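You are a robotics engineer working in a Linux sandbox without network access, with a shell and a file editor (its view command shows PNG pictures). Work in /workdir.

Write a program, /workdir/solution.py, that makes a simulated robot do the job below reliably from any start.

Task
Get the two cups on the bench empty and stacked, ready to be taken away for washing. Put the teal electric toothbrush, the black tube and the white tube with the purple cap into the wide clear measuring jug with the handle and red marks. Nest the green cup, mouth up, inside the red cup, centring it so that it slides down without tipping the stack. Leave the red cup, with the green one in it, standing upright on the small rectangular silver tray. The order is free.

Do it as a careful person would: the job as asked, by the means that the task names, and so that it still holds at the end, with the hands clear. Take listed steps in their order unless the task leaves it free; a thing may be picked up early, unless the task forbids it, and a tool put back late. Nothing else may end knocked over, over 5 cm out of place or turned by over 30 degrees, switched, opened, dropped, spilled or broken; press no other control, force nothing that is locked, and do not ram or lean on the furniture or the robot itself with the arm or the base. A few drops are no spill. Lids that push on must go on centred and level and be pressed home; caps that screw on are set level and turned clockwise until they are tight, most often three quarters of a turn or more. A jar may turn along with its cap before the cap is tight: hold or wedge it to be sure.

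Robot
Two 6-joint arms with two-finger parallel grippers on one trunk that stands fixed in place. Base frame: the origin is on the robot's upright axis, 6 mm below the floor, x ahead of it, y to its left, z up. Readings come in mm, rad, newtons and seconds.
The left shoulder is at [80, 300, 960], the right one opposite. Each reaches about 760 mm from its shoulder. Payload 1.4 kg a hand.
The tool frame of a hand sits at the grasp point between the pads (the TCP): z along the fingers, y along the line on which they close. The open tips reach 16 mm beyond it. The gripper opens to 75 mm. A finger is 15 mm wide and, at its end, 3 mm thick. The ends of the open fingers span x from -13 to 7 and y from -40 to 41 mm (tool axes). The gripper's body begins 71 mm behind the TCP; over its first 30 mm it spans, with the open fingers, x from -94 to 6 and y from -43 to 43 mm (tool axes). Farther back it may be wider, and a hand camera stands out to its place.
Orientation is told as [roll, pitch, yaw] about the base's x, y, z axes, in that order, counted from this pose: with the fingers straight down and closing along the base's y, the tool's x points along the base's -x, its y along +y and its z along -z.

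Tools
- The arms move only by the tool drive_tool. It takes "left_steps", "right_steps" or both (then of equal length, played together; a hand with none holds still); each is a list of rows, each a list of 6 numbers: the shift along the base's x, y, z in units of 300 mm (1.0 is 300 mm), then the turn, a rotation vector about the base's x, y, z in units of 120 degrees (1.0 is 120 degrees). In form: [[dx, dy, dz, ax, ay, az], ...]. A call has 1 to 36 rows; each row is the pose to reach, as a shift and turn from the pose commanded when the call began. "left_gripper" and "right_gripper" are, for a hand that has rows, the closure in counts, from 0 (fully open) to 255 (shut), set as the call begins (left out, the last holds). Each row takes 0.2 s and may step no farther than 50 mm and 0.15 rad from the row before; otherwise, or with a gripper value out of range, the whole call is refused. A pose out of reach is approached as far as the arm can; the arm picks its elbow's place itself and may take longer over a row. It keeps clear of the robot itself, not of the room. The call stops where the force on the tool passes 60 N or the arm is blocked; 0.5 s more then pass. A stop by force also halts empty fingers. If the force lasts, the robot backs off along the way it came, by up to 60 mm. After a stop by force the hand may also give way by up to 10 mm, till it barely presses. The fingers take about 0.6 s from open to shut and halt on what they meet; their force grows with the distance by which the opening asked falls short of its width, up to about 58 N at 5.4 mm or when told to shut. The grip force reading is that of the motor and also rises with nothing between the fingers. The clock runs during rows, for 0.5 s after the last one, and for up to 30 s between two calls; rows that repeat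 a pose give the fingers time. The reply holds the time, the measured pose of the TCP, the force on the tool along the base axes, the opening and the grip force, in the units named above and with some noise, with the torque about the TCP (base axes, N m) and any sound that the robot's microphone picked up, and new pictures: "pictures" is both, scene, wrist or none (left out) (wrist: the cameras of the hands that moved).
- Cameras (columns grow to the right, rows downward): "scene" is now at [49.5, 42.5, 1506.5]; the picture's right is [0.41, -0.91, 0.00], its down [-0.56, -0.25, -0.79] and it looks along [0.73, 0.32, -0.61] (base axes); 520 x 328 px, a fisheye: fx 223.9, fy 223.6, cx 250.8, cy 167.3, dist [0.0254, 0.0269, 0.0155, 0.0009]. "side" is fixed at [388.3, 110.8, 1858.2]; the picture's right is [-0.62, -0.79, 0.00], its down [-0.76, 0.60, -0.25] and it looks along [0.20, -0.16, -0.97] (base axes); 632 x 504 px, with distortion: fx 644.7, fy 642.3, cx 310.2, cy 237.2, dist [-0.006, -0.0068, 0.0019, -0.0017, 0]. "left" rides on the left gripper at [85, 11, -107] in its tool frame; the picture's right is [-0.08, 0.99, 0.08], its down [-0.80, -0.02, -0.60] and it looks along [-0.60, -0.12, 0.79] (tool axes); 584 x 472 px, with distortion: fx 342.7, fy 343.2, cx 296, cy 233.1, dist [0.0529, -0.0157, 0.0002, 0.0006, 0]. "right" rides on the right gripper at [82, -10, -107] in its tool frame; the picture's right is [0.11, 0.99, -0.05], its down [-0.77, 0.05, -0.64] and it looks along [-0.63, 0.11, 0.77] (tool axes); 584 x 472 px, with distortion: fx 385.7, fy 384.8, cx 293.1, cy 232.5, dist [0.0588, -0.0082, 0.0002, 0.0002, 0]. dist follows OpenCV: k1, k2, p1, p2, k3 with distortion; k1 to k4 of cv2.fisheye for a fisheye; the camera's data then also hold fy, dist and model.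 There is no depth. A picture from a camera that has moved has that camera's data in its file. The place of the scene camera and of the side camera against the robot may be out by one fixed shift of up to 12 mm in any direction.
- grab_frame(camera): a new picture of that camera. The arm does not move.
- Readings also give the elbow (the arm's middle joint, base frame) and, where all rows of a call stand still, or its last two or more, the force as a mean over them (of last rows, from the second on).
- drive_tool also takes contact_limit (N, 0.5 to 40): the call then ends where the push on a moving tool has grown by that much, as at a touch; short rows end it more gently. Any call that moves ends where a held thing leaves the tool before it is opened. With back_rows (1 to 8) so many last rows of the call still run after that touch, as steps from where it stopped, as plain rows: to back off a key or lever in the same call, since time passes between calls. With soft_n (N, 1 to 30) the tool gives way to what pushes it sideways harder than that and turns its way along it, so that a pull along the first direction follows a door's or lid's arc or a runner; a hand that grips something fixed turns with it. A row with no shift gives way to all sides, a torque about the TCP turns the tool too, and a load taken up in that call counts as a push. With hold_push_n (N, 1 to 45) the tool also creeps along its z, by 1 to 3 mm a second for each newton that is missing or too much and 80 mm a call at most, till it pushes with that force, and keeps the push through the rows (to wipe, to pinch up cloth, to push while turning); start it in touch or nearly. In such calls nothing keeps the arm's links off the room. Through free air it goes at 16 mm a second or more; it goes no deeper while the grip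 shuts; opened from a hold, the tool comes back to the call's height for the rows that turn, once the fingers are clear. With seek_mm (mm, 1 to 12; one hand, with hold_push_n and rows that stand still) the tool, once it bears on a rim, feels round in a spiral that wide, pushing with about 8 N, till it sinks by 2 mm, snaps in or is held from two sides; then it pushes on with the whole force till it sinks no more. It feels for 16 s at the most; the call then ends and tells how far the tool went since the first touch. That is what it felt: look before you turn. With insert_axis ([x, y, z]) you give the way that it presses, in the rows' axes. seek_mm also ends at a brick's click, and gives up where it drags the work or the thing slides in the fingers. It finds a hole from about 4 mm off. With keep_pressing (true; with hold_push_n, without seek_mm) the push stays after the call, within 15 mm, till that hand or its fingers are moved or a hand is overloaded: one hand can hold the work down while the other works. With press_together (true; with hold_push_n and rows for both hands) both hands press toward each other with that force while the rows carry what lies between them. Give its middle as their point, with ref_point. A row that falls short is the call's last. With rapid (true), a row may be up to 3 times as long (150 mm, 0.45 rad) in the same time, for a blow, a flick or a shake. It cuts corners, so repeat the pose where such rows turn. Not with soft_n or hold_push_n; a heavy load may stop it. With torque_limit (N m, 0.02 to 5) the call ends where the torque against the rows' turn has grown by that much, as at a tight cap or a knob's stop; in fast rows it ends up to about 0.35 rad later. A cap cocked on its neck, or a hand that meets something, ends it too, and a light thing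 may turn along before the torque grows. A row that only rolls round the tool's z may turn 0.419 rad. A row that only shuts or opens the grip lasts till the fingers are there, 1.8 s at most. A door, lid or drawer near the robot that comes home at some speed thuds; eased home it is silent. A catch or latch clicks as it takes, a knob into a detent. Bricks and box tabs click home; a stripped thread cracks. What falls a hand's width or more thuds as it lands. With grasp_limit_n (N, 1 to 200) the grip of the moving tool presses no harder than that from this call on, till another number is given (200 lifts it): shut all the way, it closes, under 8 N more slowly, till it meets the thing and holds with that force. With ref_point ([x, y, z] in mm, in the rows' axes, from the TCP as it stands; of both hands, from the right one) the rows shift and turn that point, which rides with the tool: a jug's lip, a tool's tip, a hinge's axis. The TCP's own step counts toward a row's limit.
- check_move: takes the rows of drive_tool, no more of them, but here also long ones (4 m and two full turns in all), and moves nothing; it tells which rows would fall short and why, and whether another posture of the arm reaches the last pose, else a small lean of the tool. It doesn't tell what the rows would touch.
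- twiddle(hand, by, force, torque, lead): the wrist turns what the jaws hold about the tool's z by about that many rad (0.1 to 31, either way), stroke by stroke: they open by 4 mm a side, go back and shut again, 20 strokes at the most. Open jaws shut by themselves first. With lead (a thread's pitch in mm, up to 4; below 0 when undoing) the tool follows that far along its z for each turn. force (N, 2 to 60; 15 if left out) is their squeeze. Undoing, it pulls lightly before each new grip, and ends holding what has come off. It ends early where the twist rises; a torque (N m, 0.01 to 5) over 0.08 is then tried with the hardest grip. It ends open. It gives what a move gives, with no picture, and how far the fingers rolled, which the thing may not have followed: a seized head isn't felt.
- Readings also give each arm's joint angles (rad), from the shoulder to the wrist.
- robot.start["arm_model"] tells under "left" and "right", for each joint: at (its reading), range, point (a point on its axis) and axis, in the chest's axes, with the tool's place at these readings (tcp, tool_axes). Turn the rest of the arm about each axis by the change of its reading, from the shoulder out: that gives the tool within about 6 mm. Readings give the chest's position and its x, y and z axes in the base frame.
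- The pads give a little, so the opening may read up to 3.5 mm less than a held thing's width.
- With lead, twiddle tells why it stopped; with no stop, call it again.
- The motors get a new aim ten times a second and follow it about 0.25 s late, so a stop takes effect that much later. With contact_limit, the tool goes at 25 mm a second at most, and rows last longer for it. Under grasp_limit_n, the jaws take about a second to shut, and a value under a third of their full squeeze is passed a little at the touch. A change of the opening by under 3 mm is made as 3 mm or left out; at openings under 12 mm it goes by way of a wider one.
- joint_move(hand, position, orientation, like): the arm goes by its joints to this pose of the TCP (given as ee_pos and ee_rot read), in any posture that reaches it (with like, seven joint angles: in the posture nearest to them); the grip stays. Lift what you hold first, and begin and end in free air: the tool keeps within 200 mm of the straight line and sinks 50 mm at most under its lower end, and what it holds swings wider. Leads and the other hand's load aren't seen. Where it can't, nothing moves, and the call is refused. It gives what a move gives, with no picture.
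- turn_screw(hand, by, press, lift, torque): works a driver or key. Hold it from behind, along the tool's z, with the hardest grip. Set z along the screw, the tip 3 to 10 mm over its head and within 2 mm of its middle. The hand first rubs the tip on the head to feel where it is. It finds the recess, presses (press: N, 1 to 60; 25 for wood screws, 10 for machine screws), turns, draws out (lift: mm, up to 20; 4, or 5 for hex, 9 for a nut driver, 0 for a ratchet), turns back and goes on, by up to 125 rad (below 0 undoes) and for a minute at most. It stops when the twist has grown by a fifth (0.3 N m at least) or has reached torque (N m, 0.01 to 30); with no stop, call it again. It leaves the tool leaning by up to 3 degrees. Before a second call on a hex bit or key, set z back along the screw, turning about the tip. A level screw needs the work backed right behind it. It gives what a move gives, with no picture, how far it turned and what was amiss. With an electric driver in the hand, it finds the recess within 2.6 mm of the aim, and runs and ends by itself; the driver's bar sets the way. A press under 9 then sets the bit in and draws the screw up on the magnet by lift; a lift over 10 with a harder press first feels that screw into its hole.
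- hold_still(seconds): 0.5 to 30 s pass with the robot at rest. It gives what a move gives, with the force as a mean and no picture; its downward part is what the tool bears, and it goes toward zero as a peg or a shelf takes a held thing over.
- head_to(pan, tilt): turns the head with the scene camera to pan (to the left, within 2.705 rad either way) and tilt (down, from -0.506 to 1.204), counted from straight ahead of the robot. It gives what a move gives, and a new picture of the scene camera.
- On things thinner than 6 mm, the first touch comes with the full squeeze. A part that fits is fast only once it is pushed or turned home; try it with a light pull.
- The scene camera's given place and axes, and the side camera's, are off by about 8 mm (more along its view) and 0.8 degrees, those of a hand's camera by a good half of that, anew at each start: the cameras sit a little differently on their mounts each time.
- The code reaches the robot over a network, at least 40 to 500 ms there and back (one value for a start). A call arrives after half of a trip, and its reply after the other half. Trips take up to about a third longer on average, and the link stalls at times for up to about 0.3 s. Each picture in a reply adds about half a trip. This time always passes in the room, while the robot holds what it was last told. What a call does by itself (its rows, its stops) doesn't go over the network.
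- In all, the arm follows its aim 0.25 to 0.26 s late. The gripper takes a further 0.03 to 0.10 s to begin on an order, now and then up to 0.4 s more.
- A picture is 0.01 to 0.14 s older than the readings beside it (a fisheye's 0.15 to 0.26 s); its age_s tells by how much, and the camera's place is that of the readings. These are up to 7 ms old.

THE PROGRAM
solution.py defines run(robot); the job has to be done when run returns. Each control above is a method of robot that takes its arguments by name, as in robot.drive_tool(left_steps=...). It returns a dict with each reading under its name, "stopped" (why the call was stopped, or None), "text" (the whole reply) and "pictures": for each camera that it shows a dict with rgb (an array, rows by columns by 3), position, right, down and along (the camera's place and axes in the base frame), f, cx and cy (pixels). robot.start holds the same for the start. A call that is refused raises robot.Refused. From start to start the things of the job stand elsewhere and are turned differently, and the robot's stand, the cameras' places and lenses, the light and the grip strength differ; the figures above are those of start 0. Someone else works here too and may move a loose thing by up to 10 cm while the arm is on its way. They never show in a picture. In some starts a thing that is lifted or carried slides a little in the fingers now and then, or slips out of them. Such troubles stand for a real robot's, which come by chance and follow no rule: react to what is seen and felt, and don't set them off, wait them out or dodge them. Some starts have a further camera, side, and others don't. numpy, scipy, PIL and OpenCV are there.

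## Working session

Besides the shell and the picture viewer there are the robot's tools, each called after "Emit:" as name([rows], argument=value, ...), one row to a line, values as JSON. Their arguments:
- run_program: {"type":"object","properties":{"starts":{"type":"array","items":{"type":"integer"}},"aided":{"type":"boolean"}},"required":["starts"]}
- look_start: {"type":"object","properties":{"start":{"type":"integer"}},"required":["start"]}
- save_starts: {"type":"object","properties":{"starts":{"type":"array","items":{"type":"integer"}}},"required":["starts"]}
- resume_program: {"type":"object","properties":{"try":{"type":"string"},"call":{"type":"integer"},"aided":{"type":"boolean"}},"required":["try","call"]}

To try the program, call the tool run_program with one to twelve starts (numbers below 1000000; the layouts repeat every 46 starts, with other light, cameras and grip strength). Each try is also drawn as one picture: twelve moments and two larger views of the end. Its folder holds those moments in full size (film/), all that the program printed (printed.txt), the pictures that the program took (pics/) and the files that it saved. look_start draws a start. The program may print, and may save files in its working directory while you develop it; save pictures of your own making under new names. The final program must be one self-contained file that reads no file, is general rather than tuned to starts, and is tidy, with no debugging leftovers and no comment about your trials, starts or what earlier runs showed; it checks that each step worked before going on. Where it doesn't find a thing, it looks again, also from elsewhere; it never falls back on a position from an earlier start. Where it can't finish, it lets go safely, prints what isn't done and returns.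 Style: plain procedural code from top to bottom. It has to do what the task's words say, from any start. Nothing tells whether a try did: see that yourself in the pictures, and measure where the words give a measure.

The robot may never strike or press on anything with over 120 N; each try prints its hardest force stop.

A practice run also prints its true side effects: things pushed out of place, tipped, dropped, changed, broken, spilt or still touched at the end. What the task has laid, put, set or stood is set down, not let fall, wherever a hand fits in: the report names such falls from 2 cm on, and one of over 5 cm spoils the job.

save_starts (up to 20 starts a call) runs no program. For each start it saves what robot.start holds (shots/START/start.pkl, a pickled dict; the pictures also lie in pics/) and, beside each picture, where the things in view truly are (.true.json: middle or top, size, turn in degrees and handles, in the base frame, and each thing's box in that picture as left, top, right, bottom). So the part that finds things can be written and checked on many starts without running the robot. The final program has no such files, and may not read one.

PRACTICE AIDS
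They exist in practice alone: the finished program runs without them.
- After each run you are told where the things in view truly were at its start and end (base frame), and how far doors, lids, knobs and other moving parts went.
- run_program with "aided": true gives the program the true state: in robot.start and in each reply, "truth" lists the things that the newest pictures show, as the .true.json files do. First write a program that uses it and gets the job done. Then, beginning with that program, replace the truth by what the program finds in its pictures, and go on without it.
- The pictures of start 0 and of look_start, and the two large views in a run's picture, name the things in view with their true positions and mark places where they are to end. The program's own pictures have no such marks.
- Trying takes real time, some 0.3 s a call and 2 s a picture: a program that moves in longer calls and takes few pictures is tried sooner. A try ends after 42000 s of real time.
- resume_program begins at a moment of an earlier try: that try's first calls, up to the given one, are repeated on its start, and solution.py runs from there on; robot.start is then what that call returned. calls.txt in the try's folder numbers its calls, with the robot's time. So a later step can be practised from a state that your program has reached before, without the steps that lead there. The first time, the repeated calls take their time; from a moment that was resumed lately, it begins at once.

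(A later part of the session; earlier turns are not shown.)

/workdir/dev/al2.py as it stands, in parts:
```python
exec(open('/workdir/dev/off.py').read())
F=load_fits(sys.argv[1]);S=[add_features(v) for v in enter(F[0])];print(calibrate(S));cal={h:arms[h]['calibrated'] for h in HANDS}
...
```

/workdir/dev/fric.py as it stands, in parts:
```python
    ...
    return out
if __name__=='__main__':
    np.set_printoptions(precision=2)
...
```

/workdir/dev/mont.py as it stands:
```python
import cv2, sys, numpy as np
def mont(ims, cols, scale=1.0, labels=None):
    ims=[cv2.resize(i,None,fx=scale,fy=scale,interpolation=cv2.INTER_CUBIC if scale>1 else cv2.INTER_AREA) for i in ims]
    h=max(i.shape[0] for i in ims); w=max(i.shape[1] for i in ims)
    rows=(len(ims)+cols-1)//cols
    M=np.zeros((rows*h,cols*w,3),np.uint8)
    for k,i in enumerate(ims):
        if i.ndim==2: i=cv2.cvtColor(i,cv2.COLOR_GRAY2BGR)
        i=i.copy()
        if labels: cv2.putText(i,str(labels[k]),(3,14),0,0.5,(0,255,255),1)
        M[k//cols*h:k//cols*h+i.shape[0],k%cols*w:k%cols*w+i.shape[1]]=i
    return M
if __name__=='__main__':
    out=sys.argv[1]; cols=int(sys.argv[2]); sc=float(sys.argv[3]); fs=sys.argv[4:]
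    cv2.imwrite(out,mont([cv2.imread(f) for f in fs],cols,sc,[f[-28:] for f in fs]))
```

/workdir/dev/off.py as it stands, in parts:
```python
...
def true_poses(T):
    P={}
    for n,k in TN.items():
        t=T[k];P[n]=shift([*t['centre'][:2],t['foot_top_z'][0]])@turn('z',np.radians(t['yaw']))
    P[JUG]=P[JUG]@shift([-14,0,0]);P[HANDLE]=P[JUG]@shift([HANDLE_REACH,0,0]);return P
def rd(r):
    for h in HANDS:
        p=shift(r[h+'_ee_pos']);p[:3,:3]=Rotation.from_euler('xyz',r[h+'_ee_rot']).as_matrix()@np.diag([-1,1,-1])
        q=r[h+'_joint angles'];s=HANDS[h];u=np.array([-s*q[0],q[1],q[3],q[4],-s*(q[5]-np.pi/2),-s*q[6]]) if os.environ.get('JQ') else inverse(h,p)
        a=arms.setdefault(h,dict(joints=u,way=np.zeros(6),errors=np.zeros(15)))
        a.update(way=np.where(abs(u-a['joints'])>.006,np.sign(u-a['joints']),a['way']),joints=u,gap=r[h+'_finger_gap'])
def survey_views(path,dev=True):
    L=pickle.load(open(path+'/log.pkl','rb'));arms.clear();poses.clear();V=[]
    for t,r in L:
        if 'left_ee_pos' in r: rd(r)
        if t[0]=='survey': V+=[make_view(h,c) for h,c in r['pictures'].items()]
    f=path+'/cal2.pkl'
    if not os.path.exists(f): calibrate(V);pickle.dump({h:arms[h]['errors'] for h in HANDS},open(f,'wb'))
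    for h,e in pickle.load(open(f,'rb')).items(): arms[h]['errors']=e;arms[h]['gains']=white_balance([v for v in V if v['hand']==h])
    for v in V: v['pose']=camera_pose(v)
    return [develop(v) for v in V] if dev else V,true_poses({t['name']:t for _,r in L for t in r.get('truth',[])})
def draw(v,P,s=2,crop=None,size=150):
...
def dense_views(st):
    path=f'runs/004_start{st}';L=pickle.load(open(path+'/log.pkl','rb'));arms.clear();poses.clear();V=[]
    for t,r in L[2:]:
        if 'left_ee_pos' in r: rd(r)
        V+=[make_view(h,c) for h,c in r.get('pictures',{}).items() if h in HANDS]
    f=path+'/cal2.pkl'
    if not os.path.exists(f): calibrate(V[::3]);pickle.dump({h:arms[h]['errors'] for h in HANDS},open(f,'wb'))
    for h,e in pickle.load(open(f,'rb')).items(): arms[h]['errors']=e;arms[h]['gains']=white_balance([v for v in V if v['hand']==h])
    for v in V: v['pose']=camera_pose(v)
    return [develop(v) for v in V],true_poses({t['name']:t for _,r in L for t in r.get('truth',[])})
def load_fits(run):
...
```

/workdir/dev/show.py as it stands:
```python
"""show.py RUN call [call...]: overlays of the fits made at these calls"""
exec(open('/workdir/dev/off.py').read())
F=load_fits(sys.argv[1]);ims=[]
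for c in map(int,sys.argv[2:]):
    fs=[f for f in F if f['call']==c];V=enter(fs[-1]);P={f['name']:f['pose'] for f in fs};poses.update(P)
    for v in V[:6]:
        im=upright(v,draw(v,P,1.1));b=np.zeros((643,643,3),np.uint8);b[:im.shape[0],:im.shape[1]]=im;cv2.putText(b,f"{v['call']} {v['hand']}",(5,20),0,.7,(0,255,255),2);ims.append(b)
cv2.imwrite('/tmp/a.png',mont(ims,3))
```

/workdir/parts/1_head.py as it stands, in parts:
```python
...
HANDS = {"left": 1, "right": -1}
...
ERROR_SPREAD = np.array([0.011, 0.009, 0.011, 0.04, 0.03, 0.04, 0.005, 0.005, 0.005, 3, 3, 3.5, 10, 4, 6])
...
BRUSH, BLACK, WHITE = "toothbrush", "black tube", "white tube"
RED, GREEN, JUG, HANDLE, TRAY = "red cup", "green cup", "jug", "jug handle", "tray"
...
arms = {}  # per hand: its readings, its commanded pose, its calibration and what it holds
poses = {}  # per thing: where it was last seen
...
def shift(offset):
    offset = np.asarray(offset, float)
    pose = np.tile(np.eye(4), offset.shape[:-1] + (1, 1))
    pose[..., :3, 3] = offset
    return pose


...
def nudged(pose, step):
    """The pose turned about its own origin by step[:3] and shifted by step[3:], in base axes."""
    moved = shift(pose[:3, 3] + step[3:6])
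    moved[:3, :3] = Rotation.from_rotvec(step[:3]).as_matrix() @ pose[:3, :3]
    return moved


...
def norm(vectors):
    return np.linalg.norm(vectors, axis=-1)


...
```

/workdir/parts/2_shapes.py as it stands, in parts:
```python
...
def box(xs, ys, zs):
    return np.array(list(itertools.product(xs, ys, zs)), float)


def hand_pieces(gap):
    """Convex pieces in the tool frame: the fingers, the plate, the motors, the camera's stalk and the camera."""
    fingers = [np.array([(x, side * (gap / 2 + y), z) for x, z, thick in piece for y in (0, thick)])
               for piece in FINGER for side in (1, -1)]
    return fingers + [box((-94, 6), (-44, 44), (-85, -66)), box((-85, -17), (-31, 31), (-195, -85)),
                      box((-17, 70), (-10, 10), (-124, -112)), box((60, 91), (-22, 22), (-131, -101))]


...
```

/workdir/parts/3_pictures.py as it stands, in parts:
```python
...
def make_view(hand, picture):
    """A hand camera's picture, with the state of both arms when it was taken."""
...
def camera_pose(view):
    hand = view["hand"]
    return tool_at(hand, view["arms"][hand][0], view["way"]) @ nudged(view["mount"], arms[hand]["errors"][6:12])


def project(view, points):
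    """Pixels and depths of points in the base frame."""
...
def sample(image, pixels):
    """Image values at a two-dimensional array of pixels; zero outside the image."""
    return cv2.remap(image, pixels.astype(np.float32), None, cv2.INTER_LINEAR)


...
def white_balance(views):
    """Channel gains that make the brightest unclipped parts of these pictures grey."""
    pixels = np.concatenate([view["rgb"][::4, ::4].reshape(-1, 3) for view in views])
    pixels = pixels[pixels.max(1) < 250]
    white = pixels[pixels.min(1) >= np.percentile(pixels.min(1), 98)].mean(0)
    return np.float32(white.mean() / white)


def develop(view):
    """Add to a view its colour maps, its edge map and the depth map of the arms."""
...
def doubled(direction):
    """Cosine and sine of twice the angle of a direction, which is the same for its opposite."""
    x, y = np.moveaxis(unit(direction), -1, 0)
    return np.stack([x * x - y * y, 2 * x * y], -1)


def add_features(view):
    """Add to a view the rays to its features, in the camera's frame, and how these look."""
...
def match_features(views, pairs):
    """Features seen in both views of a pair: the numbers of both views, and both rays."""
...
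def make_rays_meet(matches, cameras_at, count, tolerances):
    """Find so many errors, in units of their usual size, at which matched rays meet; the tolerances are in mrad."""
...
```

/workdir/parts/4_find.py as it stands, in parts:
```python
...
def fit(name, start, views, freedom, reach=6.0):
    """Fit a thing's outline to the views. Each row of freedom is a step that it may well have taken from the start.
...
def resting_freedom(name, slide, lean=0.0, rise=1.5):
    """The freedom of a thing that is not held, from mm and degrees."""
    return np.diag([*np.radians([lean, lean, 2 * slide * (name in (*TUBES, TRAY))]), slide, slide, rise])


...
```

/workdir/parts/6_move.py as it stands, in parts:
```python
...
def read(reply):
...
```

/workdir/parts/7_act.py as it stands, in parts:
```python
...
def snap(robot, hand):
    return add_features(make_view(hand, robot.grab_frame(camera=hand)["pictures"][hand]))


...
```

```bash
cd /workdir && python3 - <<'EOF'
import re
s=open('dev/off.py').read()
s=s.replace("    return [develop(v) for v in V] if dev else V,","    for v in V: v['pose']=camera_pose(v)\n    return [develop(v) for v in V] if dev else V,").replace("    return [develop(v) for v in V],true","    for v in V: v['pose']=camera_pose(v)\n    return [develop(v) for v in V],true")
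open('dev/off.py','w').write(s)
EOF
python3 dev/show.py 014_start1 81 98 187
```

```text
(no output)
```

View /tmp/a.png

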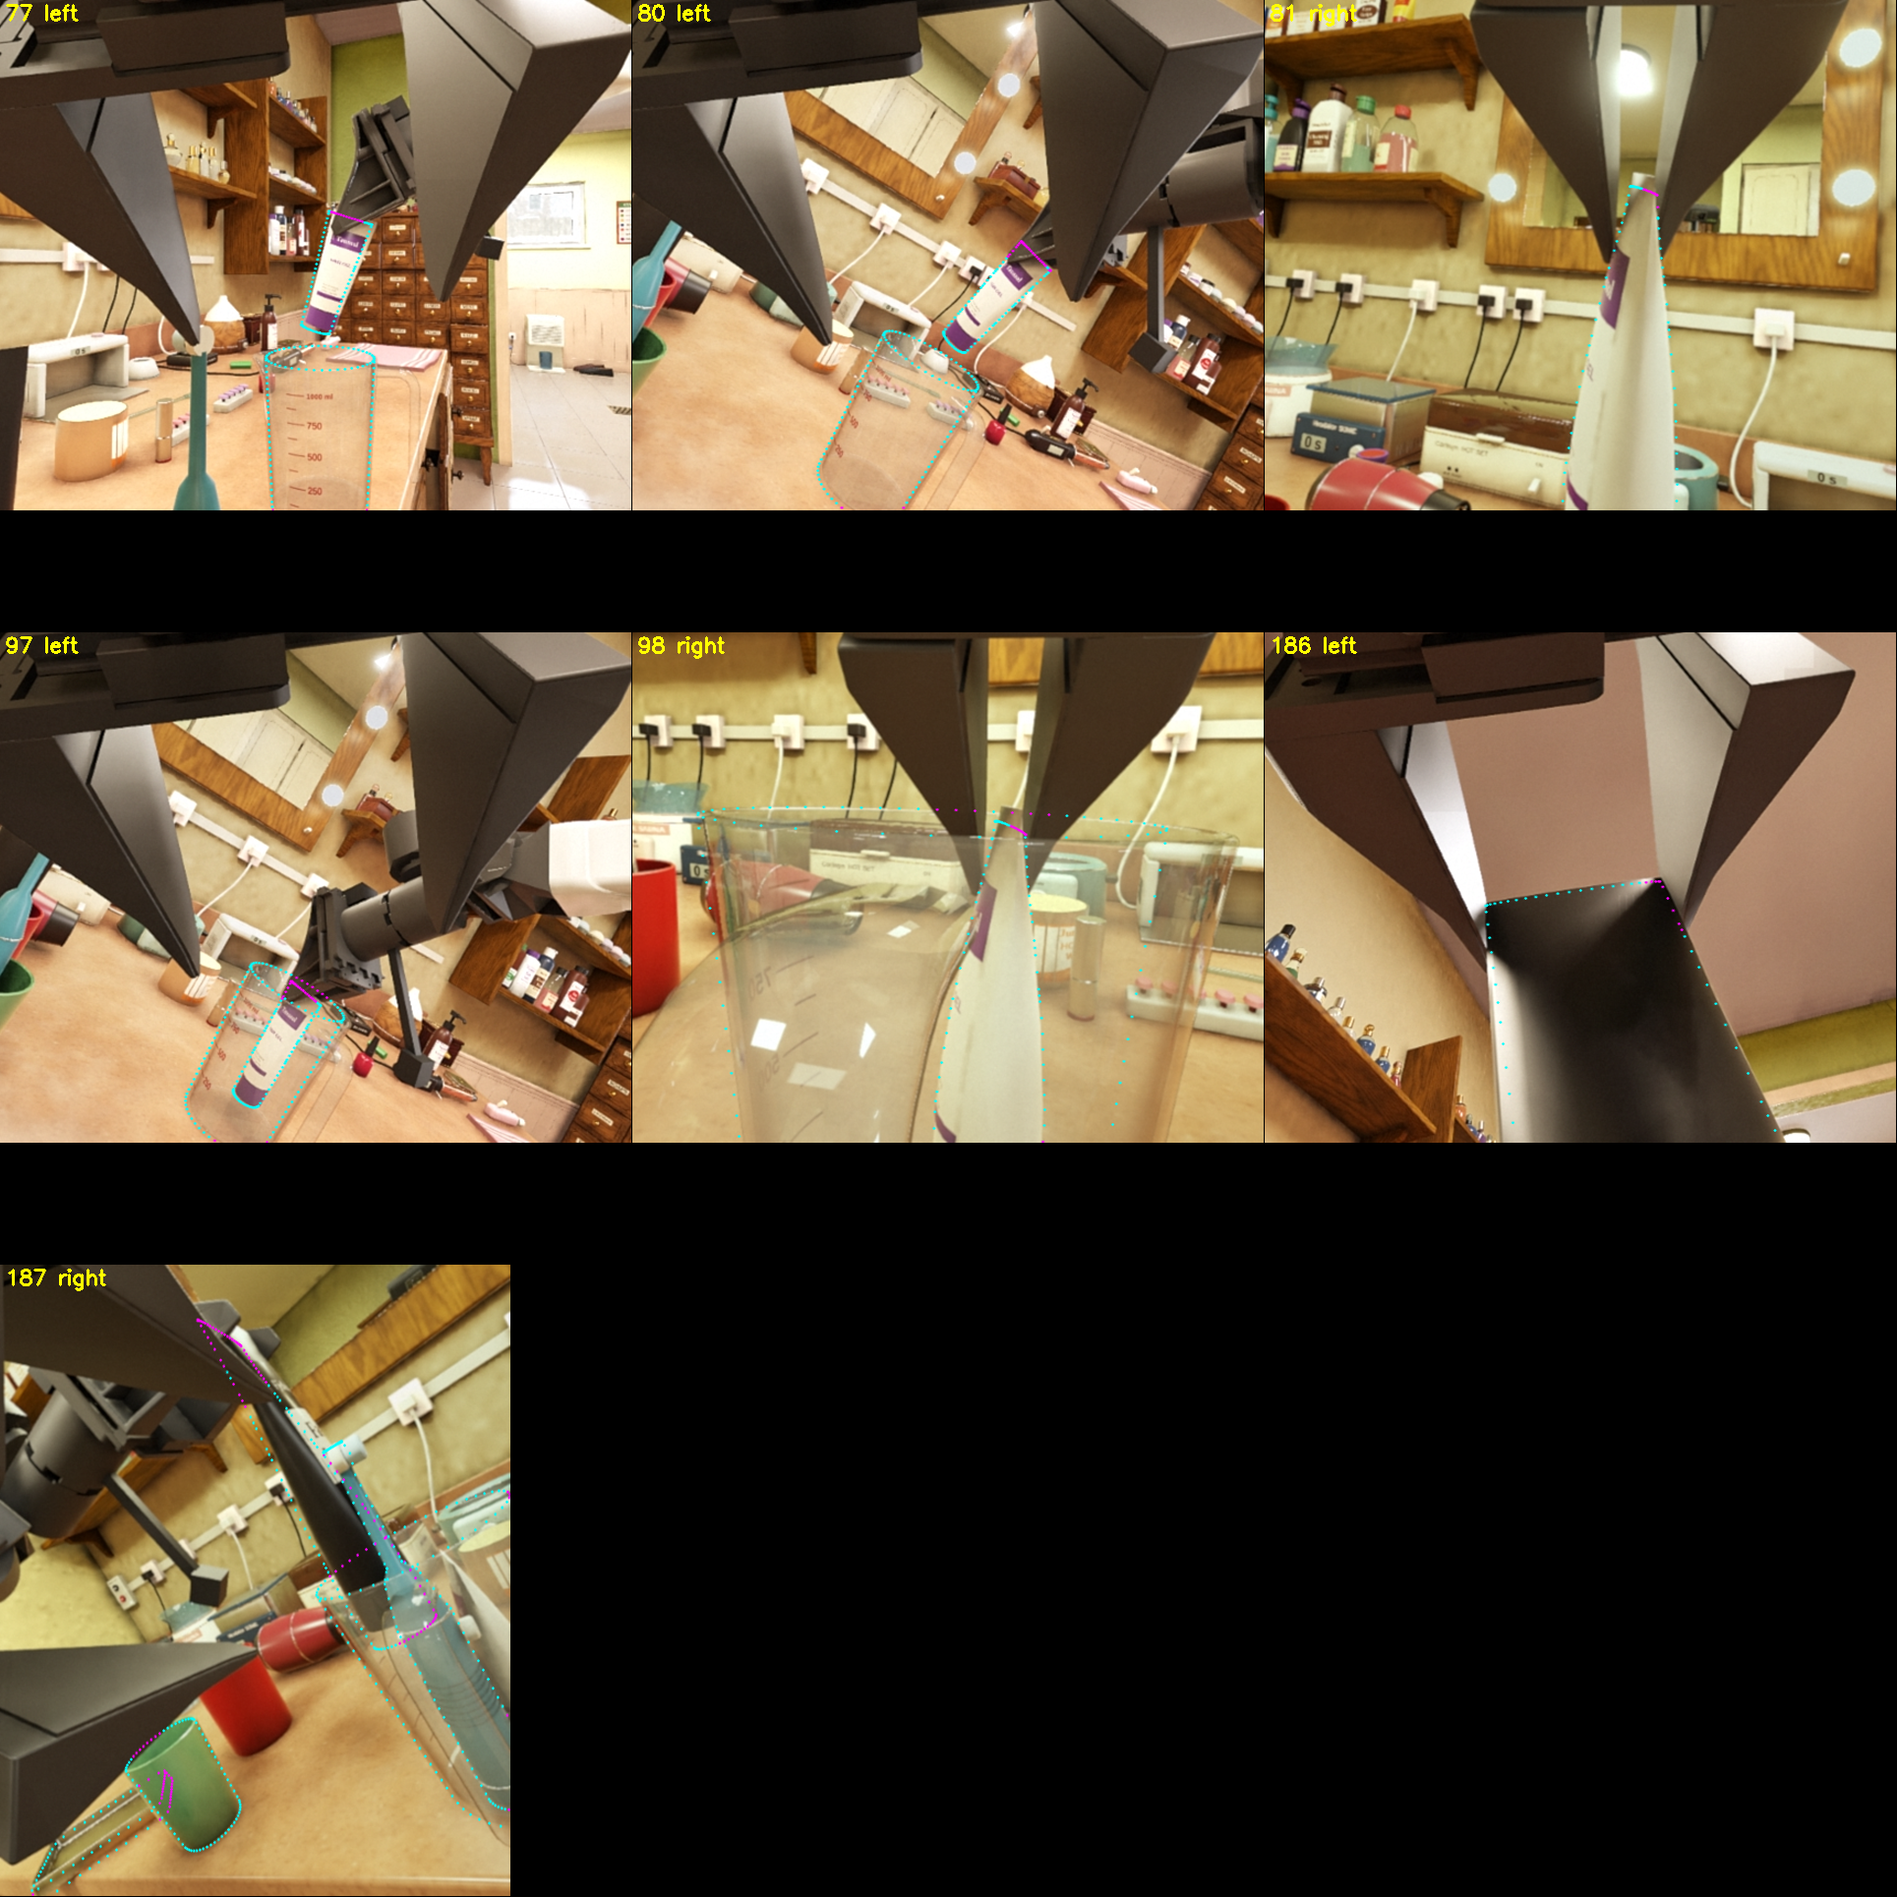

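```bash
cd /workdir && cat > dev/surveys.py <<'EOF'
"""collects the survey views (with features and matches) of all runs into /workdir/cache"""
exec(open('/workdir/dev/off.py').read())
os.makedirs('/workdir/cache',exist_ok=True)
def from_new(path):
    L=pickle.load(open(path+'/log.pkl','rb'));arms.clear();V=[];T={}
    for n,kw,r in L:
        if 'left_ee_pos' in r: rd(r)
        for t in r.get('truth') or []: T[t['name']]=t
        if n=='grab_frame':
            h=kw['camera'];p=r['pictures'][h];V.append(make_view(h,{**p,'rgb':cv2.imdecode(p['rgb'],-1)}));V[-1]['truth']=r.get('truth')
            if len(V)==18: break
    return V,true_poses(T)
for path in sys.argv[1:]:
    out='/workdir/cache/'+os.path.basename(path)+'.pkl'
    if os.path.exists(out): continue
    try: V,P=survey_views(path,False) if '005_' in path or '006_' in path else from_new(path)
    except Exception as e: print(path,repr(e));continue
    for v in V: add_features(v)
    M=match_features(V,itertools.combinations(range(len(V)),2))
    for v in V: v.pop('looks',0)
    pickle.dump((V,P,M),open(out,'wb'));print(path,len(V),len(M[0]),((M[0]<9)&(M[1]>=9)).sum())
EOF
(python3 dev/surveys.py runs/005_* runs/006_* & python3 dev/surveys.py runs/014_* runs/013_start[23]; wait)
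python3 - <<'EOF'
import pickle
V,P,M=pickle.load(open('/workdir/cache/014_start1.pkl','rb'))
print(V[0]['truth'][:3],len(V[0]['truth']))
EOF
```

```text
runs/014_start0 18 2468 658
runs/014_start1 18 4415 1728
runs/013_start2 18 2714 907
runs/013_start3 18 2833 843
runs/005_start0 FileNotFoundError(2, 'No such file or directory')
runs/005_start1 18 4424 1755
runs/005_start13 18 2741 1016
runs/005_start17 18 3376 1186
runs/005_start2 18 2461 745
runs/005_start24 18 2908 770
runs/005_start29 18 2101 625
runs/005_start3 18 2752 762
runs/005_start34 18 2845 856
runs/005_start4 18 2885 938
runs/005_start5 18 2130 734
runs/005_start7 18 2601 890
runs/006_start0 18 2408 607
[{'name': 'electric toothbrush', 'centre': [533.0, 84.0, 920.0], 'size': [30.0, 30.0, 207.0], 'yaw': 77.0, 'tilt': 0, 'foot_top_z': [817.0, 1024.0]}, {'name': 'measuring jug', 'centre': [537.0, -179.0, 884.0], 'size': [173.0, 120.0, 145.0], 'yaw': -174.0, 'tilt': 0, 'foot_top_z': [812.0, 957.0], 'handles': [[457.0, -187.0, 891.0]]}, {'name': 'face wash tube', 'centre': [661.0, 96.0, 912.0], 'size': [58.0, 41.0, 190.0], 'yaw': 68.0, 'tilt': 0, 'foot_top_z': [817.0, 1007.0]}] 11
```

```bash
cd /workdir && cat > dev/cal_eval.py <<'EOF'
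exec(open('/workdir/dev/off.py').read())
def load(f):
    V,P,M=pickle.load(open(f,'rb'));arms.clear();poses.clear()
    for h in HANDS: arms[h]=dict(errors=np.zeros(15),gains=white_balance([v for v in V if v['hand']==h]),held=None)
    return V,P,M
def cal(V,M,spread):
    def cameras_at(errors):
        for arm, own in zip(arms.values(), errors.reshape(2, -1)): arm["errors"]=own*spread
        return np.array([camera_pose(view) for view in V])
    e,m=make_rays_meet(M,cameras_at,30,(56, 34, 22, 14, 8, 5.5, 4, 3, 2))
    for v,p in zip(V,cameras_at(e)): v['pose']=p;develop(v)
    return e,m
NAMES=(RED,BLACK,BRUSH,WHITE,JUG,TRAY)
def fits(V,P):
    poses.update(P);g=fit(BRUSH,P[BRUSH],V,resting_freedom(BRUSH,15,rise=15),14)[0][:3,3]-P[BRUSH][:3,3]
    for n in P: poses[n]=shift(g)@P[n]
    for n in NAMES:
        for _ in range(2): poses[n]=fit(n,poses[n],V,resting_freedom(n,6,rise=6))[0]
def report(V,P):
    E={}
    for h in HANDS: E[h]=np.array([fit(n,poses[n],[v for v in V if v['hand']==h],resting_freedom(n,8,rise=8))[0][:3,3]-P[n][:3,3] for n in NAMES])
    A=np.array([poses[n][:3,3]-P[n][:3,3] for n in NAMES])
    return f"gauge {A.mean(0)} sd {A.std(0)} L-R {np.median(E['left']-E['right'],0)} sd {(E['left']-E['right'])[:4].std(0)}"
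if __name__=='__main__':
  for f in sorted(glob.glob('/workdir/cache/0*.pkl'))[int(sys.argv[1])::2]:
    V,P,M=load(f);e,m=cal(V,M,ERROR_SPREAD);fits(V,P);print(f[15:-4],m,report(V,P),'mount',e[9:12],e[24:27],'sh',(e[12:15]-e[27:])*ERROR_SPREAD[12:],flush=True)
EOF
(python3 dev/cal_eval.py 0 & python3 dev/cal_eval.py 1; wait) | sort
```

```text
005_start1 3596 gauge [ 7.7  8.2 -7.6] sd [1.3 1.7 1.6] L-R [ 2.2 -1.5 -0.8] sd [0.4 0.3 1. ] mount [-1.6 -0.3 -0.6] [0.7 0.2 2.2] sh [-12.5 -12.5  -8.9]
005_start13 2359 gauge [  6.9  -0.9 -14.1] sd [1.5 0.9 2.6] L-R [-3.8  1.7 -0.8] sd [1.8 0.5 0.3] mount [-1.3 -0.   1.4] [ 1.4 -0.9 -2.6] sh [17.4  0.5 -7.2]
005_start17 2842 gauge [-11.6   0.9 -10.4] sd [2.2 1.  1.5] L-R [ 1.1 -0.7 -1.7] sd [0.6 0.7 0.5] mount [-0.8 -1.1  0.7] [0.4 0.7 1.3] sh [15.8 -2.3 -6.8]
005_start2 2046 gauge [ -6.4  -6.3 -11. ] sd [2.2 1.7 1.9] L-R [-1.5  0.5  2.1] sd [0.6 0.4 0.4] mount [-3.4 -0.8  3. ] [ 0.9  1.6 -0.5] sh [3.8 2.1 4.2]
005_start24 2604 gauge [-4.3  0.2 -7.2] sd [2.3 1.2 1.7] L-R [-0.8  1.9 -1.2] sd [1.1 0.6 1. ] mount [-0.2  0.2 -0.4] [-1.2 -1.7  0.8] sh [ 8.1  1.9 -3.5]
005_start29 1740 gauge [-11.2  -0.8  -4.3] sd [2.4 1.  1.2] L-R [-0.4  0.4 -0.1] sd [0.9 0.6 0.5] mount [-0.2  1.5  0.5] [-0.8 -1.9  0. ] sh [-11.5  -7.7   6.1]
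005_start3 2376 gauge [ 2.6  2.3 -6.9] sd [3.2 0.8 1.5] L-R [-5.3 -1.1  3.4] sd [0.4 0.2 0.4] mount [-2.3  0.8  0.8] [-0.5 -0.9 -0. ] sh [15.6 -2.5  1.4]
005_start34 2424 gauge [-0.3 -6.8 -9.7] sd [2.2 1.9 1.5] L-R [-2.1  0.2  0.8] sd [0.7 0.4 0.5] mount [ 0.  -0.1 -1. ] [1.7 0.1 0.3] sh [-4.2 -3.6 -9.7]
005_start4 2349 gauge [-0.1  5.2 -9.4] sd [0.9 0.3 1.1] L-R [-0.1  0.5  1.8] sd [0.7 0.4 0.4] mount [-0.3  1.7  2.8] [0.7 0.8 0.3] sh [10.7 -0.2  3.7]
005_start5 1739 gauge [-8.3  0.6 -4.5] sd [1.3 1.1 1.3] L-R [-4.7  1.   2.2] sd [0.3 0.6 1.1] mount [-0.8 -0.2  1. ] [-2.   0.1  0.7] sh [-28.2  -2.8   9.1]
005_start7 2164 gauge [-9.4 -1.  -3.2] sd [1.7 0.9 1.5] L-R [-6.9  3.5  4.6] sd [0.6 0.5 0.5] mount [-0.7 -0.3 -1.2] [-0.8 -0.   1.6] sh [-2.5  7.3  9.7]
006_start0 2083 gauge [-1.4 -1.  -8.5] sd [1.1 1.4 0.9] L-R [-2.3  0.4  4. ] sd [0.4 0.2 0.7] mount [0.3 0.7 0.5] [0.  0.2 1. ] sh [-6.2  3.3 10.8]
013_start2 2203 gauge [ -6.4  -6.5 -10.4] sd [2.1 1.9 2. ] L-R [-2.1  0.5  2.2] sd [0.5 0.3 0.3] mount [-3.5 -1.2  2.9] [ 0.6  1.4 -0.6] sh [4.3 1.7 4.9]
013_start3 2410 gauge [ 2.6  2.7 -7.4] sd [2.8 0.7 1.6] L-R [-1.4 -0.2  1.4] sd [0.5 0.3 0.2] mount [-1.6  0.7  1. ] [-1.  -0.9 -0.4] sh [18.4 -1.9  4.6]
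014_start0 2133 gauge [-2.6 -0.2 -7. ] sd [1.5 1.3 0.9] L-R [-2.9  1.   2.7] sd [0.2 0.2 0.6] mount [0.1 0.9 0.5] [-0.4  0.6  0.9] sh [-5.2  3.9  4.8]
014_start1 3552 gauge [ 8.9  7.  -8.6] sd [1.7 1.3 1.5] L-R [ 1.   1.5 -0.8] sd [1.3 0.5 0.9] mount [-2.  -1.2 -0.9] [-0.6 -0.4  2.5] sh [-12.7  -7.   -7.8]
```

```bash
cd /workdir && cat > /tmp/ft.py <<'EOF'
__name__='x'
exec(open('/workdir/dev/cal_eval.py').read())
ims=[]
for f in ['014_start1','005_start13','005_start2']:
    V,P,M=load(f'/workdir/cache/{f}.pkl');e,m=cal(V,M,ERROR_SPREAD)
    for h in HANDS:
        W=[v for v in V if v['hand']==h]
        im=np.median([v['rgb'] for v in W],0).astype(np.uint8)[...,::-1].copy()
        ed=norm(np.mean([v['edges'] for v in W],0));im=np.uint8(im*.6+ed[...,None]*100)
        for err,col in((np.zeros(6),(0,255,255)),(arms[h]['errors'][6:12],(255,255,0))):
            v=dict(W[0],pose=nudged(W[0]['mount'],err))
            for p in np.concatenate(hand_pieces(v['arms'][h][1])[:7]):
                q,d=project(v,p);cv2.circle(im,np.int32(q*16),32,col,-1,cv2.LINE_AA,4)
        ims.append(im)
cv2.imwrite('/tmp/a.png',mont(ims[::2]+ims[1::2],3))
EOF
python3 /tmp/ft.py
```

```text
(no output)
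```

View /tmp/a.png

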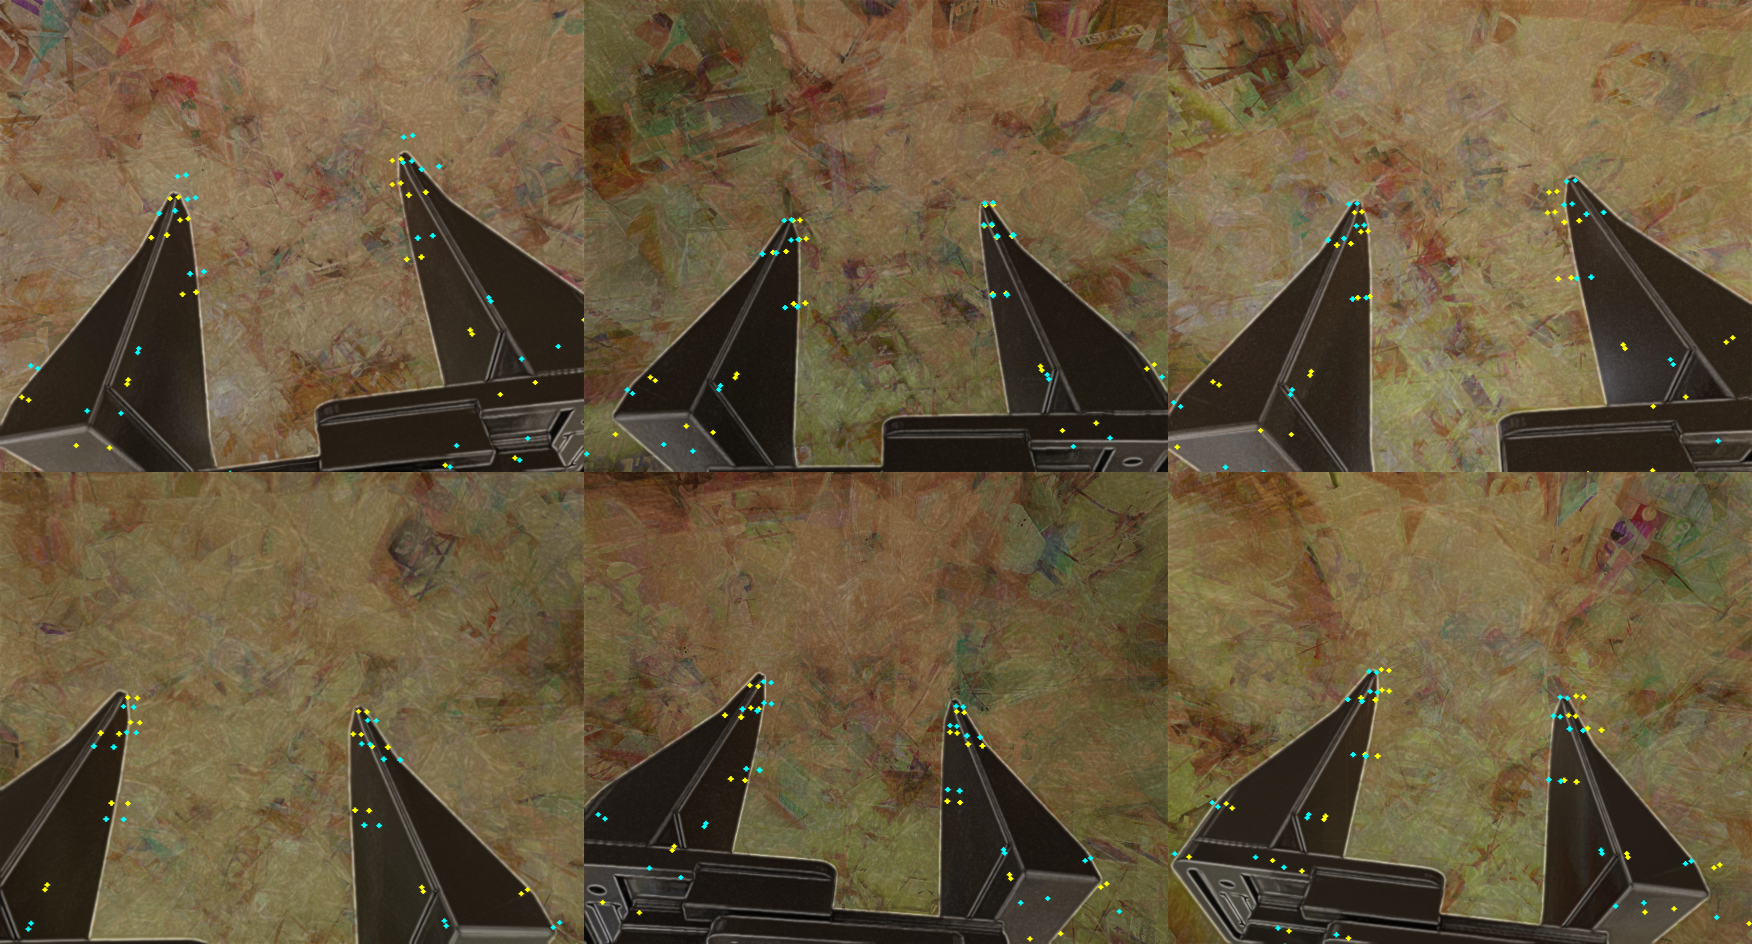

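```bash
cd /workdir && cat > dev/fingers.py <<'EOF'
__name__='x'
exec(open('/workdir/dev/cal_eval.py').read())
from scipy.optimize import minimize
C=[]
for s in range(36):
    r=pickle.load(open(f'/workdir/shots/{s}/start.pkl','rb'));arms.clear();rd(r)
    for h in HANDS:
        arms[h]['gains']=np.ones(3,np.float32);v=make_view(h,r['pictures'][h]);v['pose']=camera_pose(v);develop(v)
        C.append({k:v[k] for k in('lens','dist','mount','edges','hand')}|{'s':s,'gap':r[h+'_finger_gap']})
def pts(m):
    S=np.array([[[m[0],37.5,12],[m[1],37.5,-25]],[[5,m[2],12],[5,m[3],-48]]]);S=np.r_[S,S*[1,-1,1]]
    return np.linspace(S[:,0],S[:,1],30,axis=1)
def score(c,E,mount,P,steps):
    px=project({**c,'pose':mount},P-steps[:,None,None])[0];d=doubled(np.gradient(px,axis=2))
    return -(sample(E,px.reshape(len(steps),-1,2))*d.reshape(len(steps),-1,2)).sum(-1).mean(1)
def find(c,P):
    mount=c['mount']
    for blur,span in((4,14),(1.5,3),(.7,.7)):
        steps=box(*[np.linspace(-span,span,15)]*3);s=score(c,cv2.GaussianBlur(c['edges'],(0,0),blur),mount,P,steps);mount=shift(steps[s.argmax()])@mount
    return mount,s.max()
m=np.array([-9,-42,41.5,57.5])
print({c['gap'] for c in C})
for it in range(6):
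    R=[find(c,pts(m)) for c in C];e=np.array([r[0][:3,3]-c['mount'][:3,3] for r,c in zip(R,C)]);sc=np.array([r[1] for r in R])
    print(m,'score',np.percentile(sc,[0,10,50,90]).round(2).tolist(),'mean',e.mean(0),'sd',e.std(0),flush=True)
    Es=[cv2.GaussianBlur(c['edges'],(0,0),3 if it<2 else 1) for c in C];d=e.mean(0)*[1,0,1]
    k=(m[1]-m[0])/-37;l=(m[3]-m[2])/-60;m0=m+[-d[0]+k*d[2],-d[0]+k*d[2],l*d[2],l*d[2]]
    m=minimize(lambda m:-sum(score(c,E,shift(-d)@r[0],pts(m),np.zeros((1,3)))[0] for c,E,r in zip(C,Es,R)),m0,method='Nelder-Mead',options=dict(xatol=.02,initial_simplex=m0+np.r_[np.zeros((1,4)),np.diag([1,2,.5,.5])])).x
print(np.array([r[0][:3,:3].T@x for r,x in zip(R,e)]).std(0),abs(e).max(0))
EOF
time python3 dev/fingers.py
```

```text
{75.2, 75.1, 75.0, 74.9}
[ -9.  -42.   41.5  57.5] score [0.26, 0.28, 0.31, 0.36] mean [-0.6 -0.7  4.3] sd [4.  3.1 4.2]
[ -8.1 -34.2  38.8  60.7] score [0.39, 0.42, 0.47, 0.54] mean [ 0.2 -0.7 -0.1] sd [4.  3.1 4.3]
[ -8.3 -34.2  38.7  60.7] score [0.39, 0.42, 0.48, 0.54] mean [ 0.2 -0.7 -0.1] sd [4.  3.1 4.3]
[ -8.9 -34.3  37.3  61.1] score [0.38, 0.44, 0.5, 0.58] mean [-0.  -0.7  0.1] sd [4.  3.1 4.3]
[ -8.9 -34.2  37.1  61.2] score [0.38, 0.44, 0.51, 0.58] mean [-0.  -0.7  0.1] sd [4.  3.1 4.3]
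[ -9.  -34.2  37.   61.2] score [0.38, 0.44, 0.5, 0.59] mean [-0.  -0.7  0.1] sd [4.  3.1 4.3]
[3.2 3.  5. ] [ 9.4  8.5 11.3]
real	1m12.289s
user	1m1.052s
sys	0m8.420s
```

```bash
cd /workdir && sed -n '1,/^    return mount,s.max/p' dev/fingers.py > /tmp/f0.py && cat /tmp/f0.py - > /tmp/f1.py <<'EOF'
m=np.array([-9,-34.2,37,61.2]);ims=[]
for c in C[2:6]:
    mount,s=find(c,pts(m));r=pickle.load(open(f"/workdir/shots/{c['s']}/start.pkl",'rb'));im=cv2.resize(r['pictures'][c['hand']]['rgb'][...,::-1],None,fx=1.6,fy=1.6)
    for P,col in((pts(m).reshape(-1,3),(255,255,0)),(np.concatenate(hand_pieces(75)[:7]),(0,255,255))):
      for q in project({**c,'pose':mount},P)[0]: cv2.circle(im,np.int32(((q+.5)*1.6-.5)*16),20,col,-1,cv2.LINE_AA,4)
    ims.append(im[200:])
cv2.imwrite('/tmp/a.png',mont(ims,2))
EOF
python3 /tmp/f1.py
```

```text
(no output)
```

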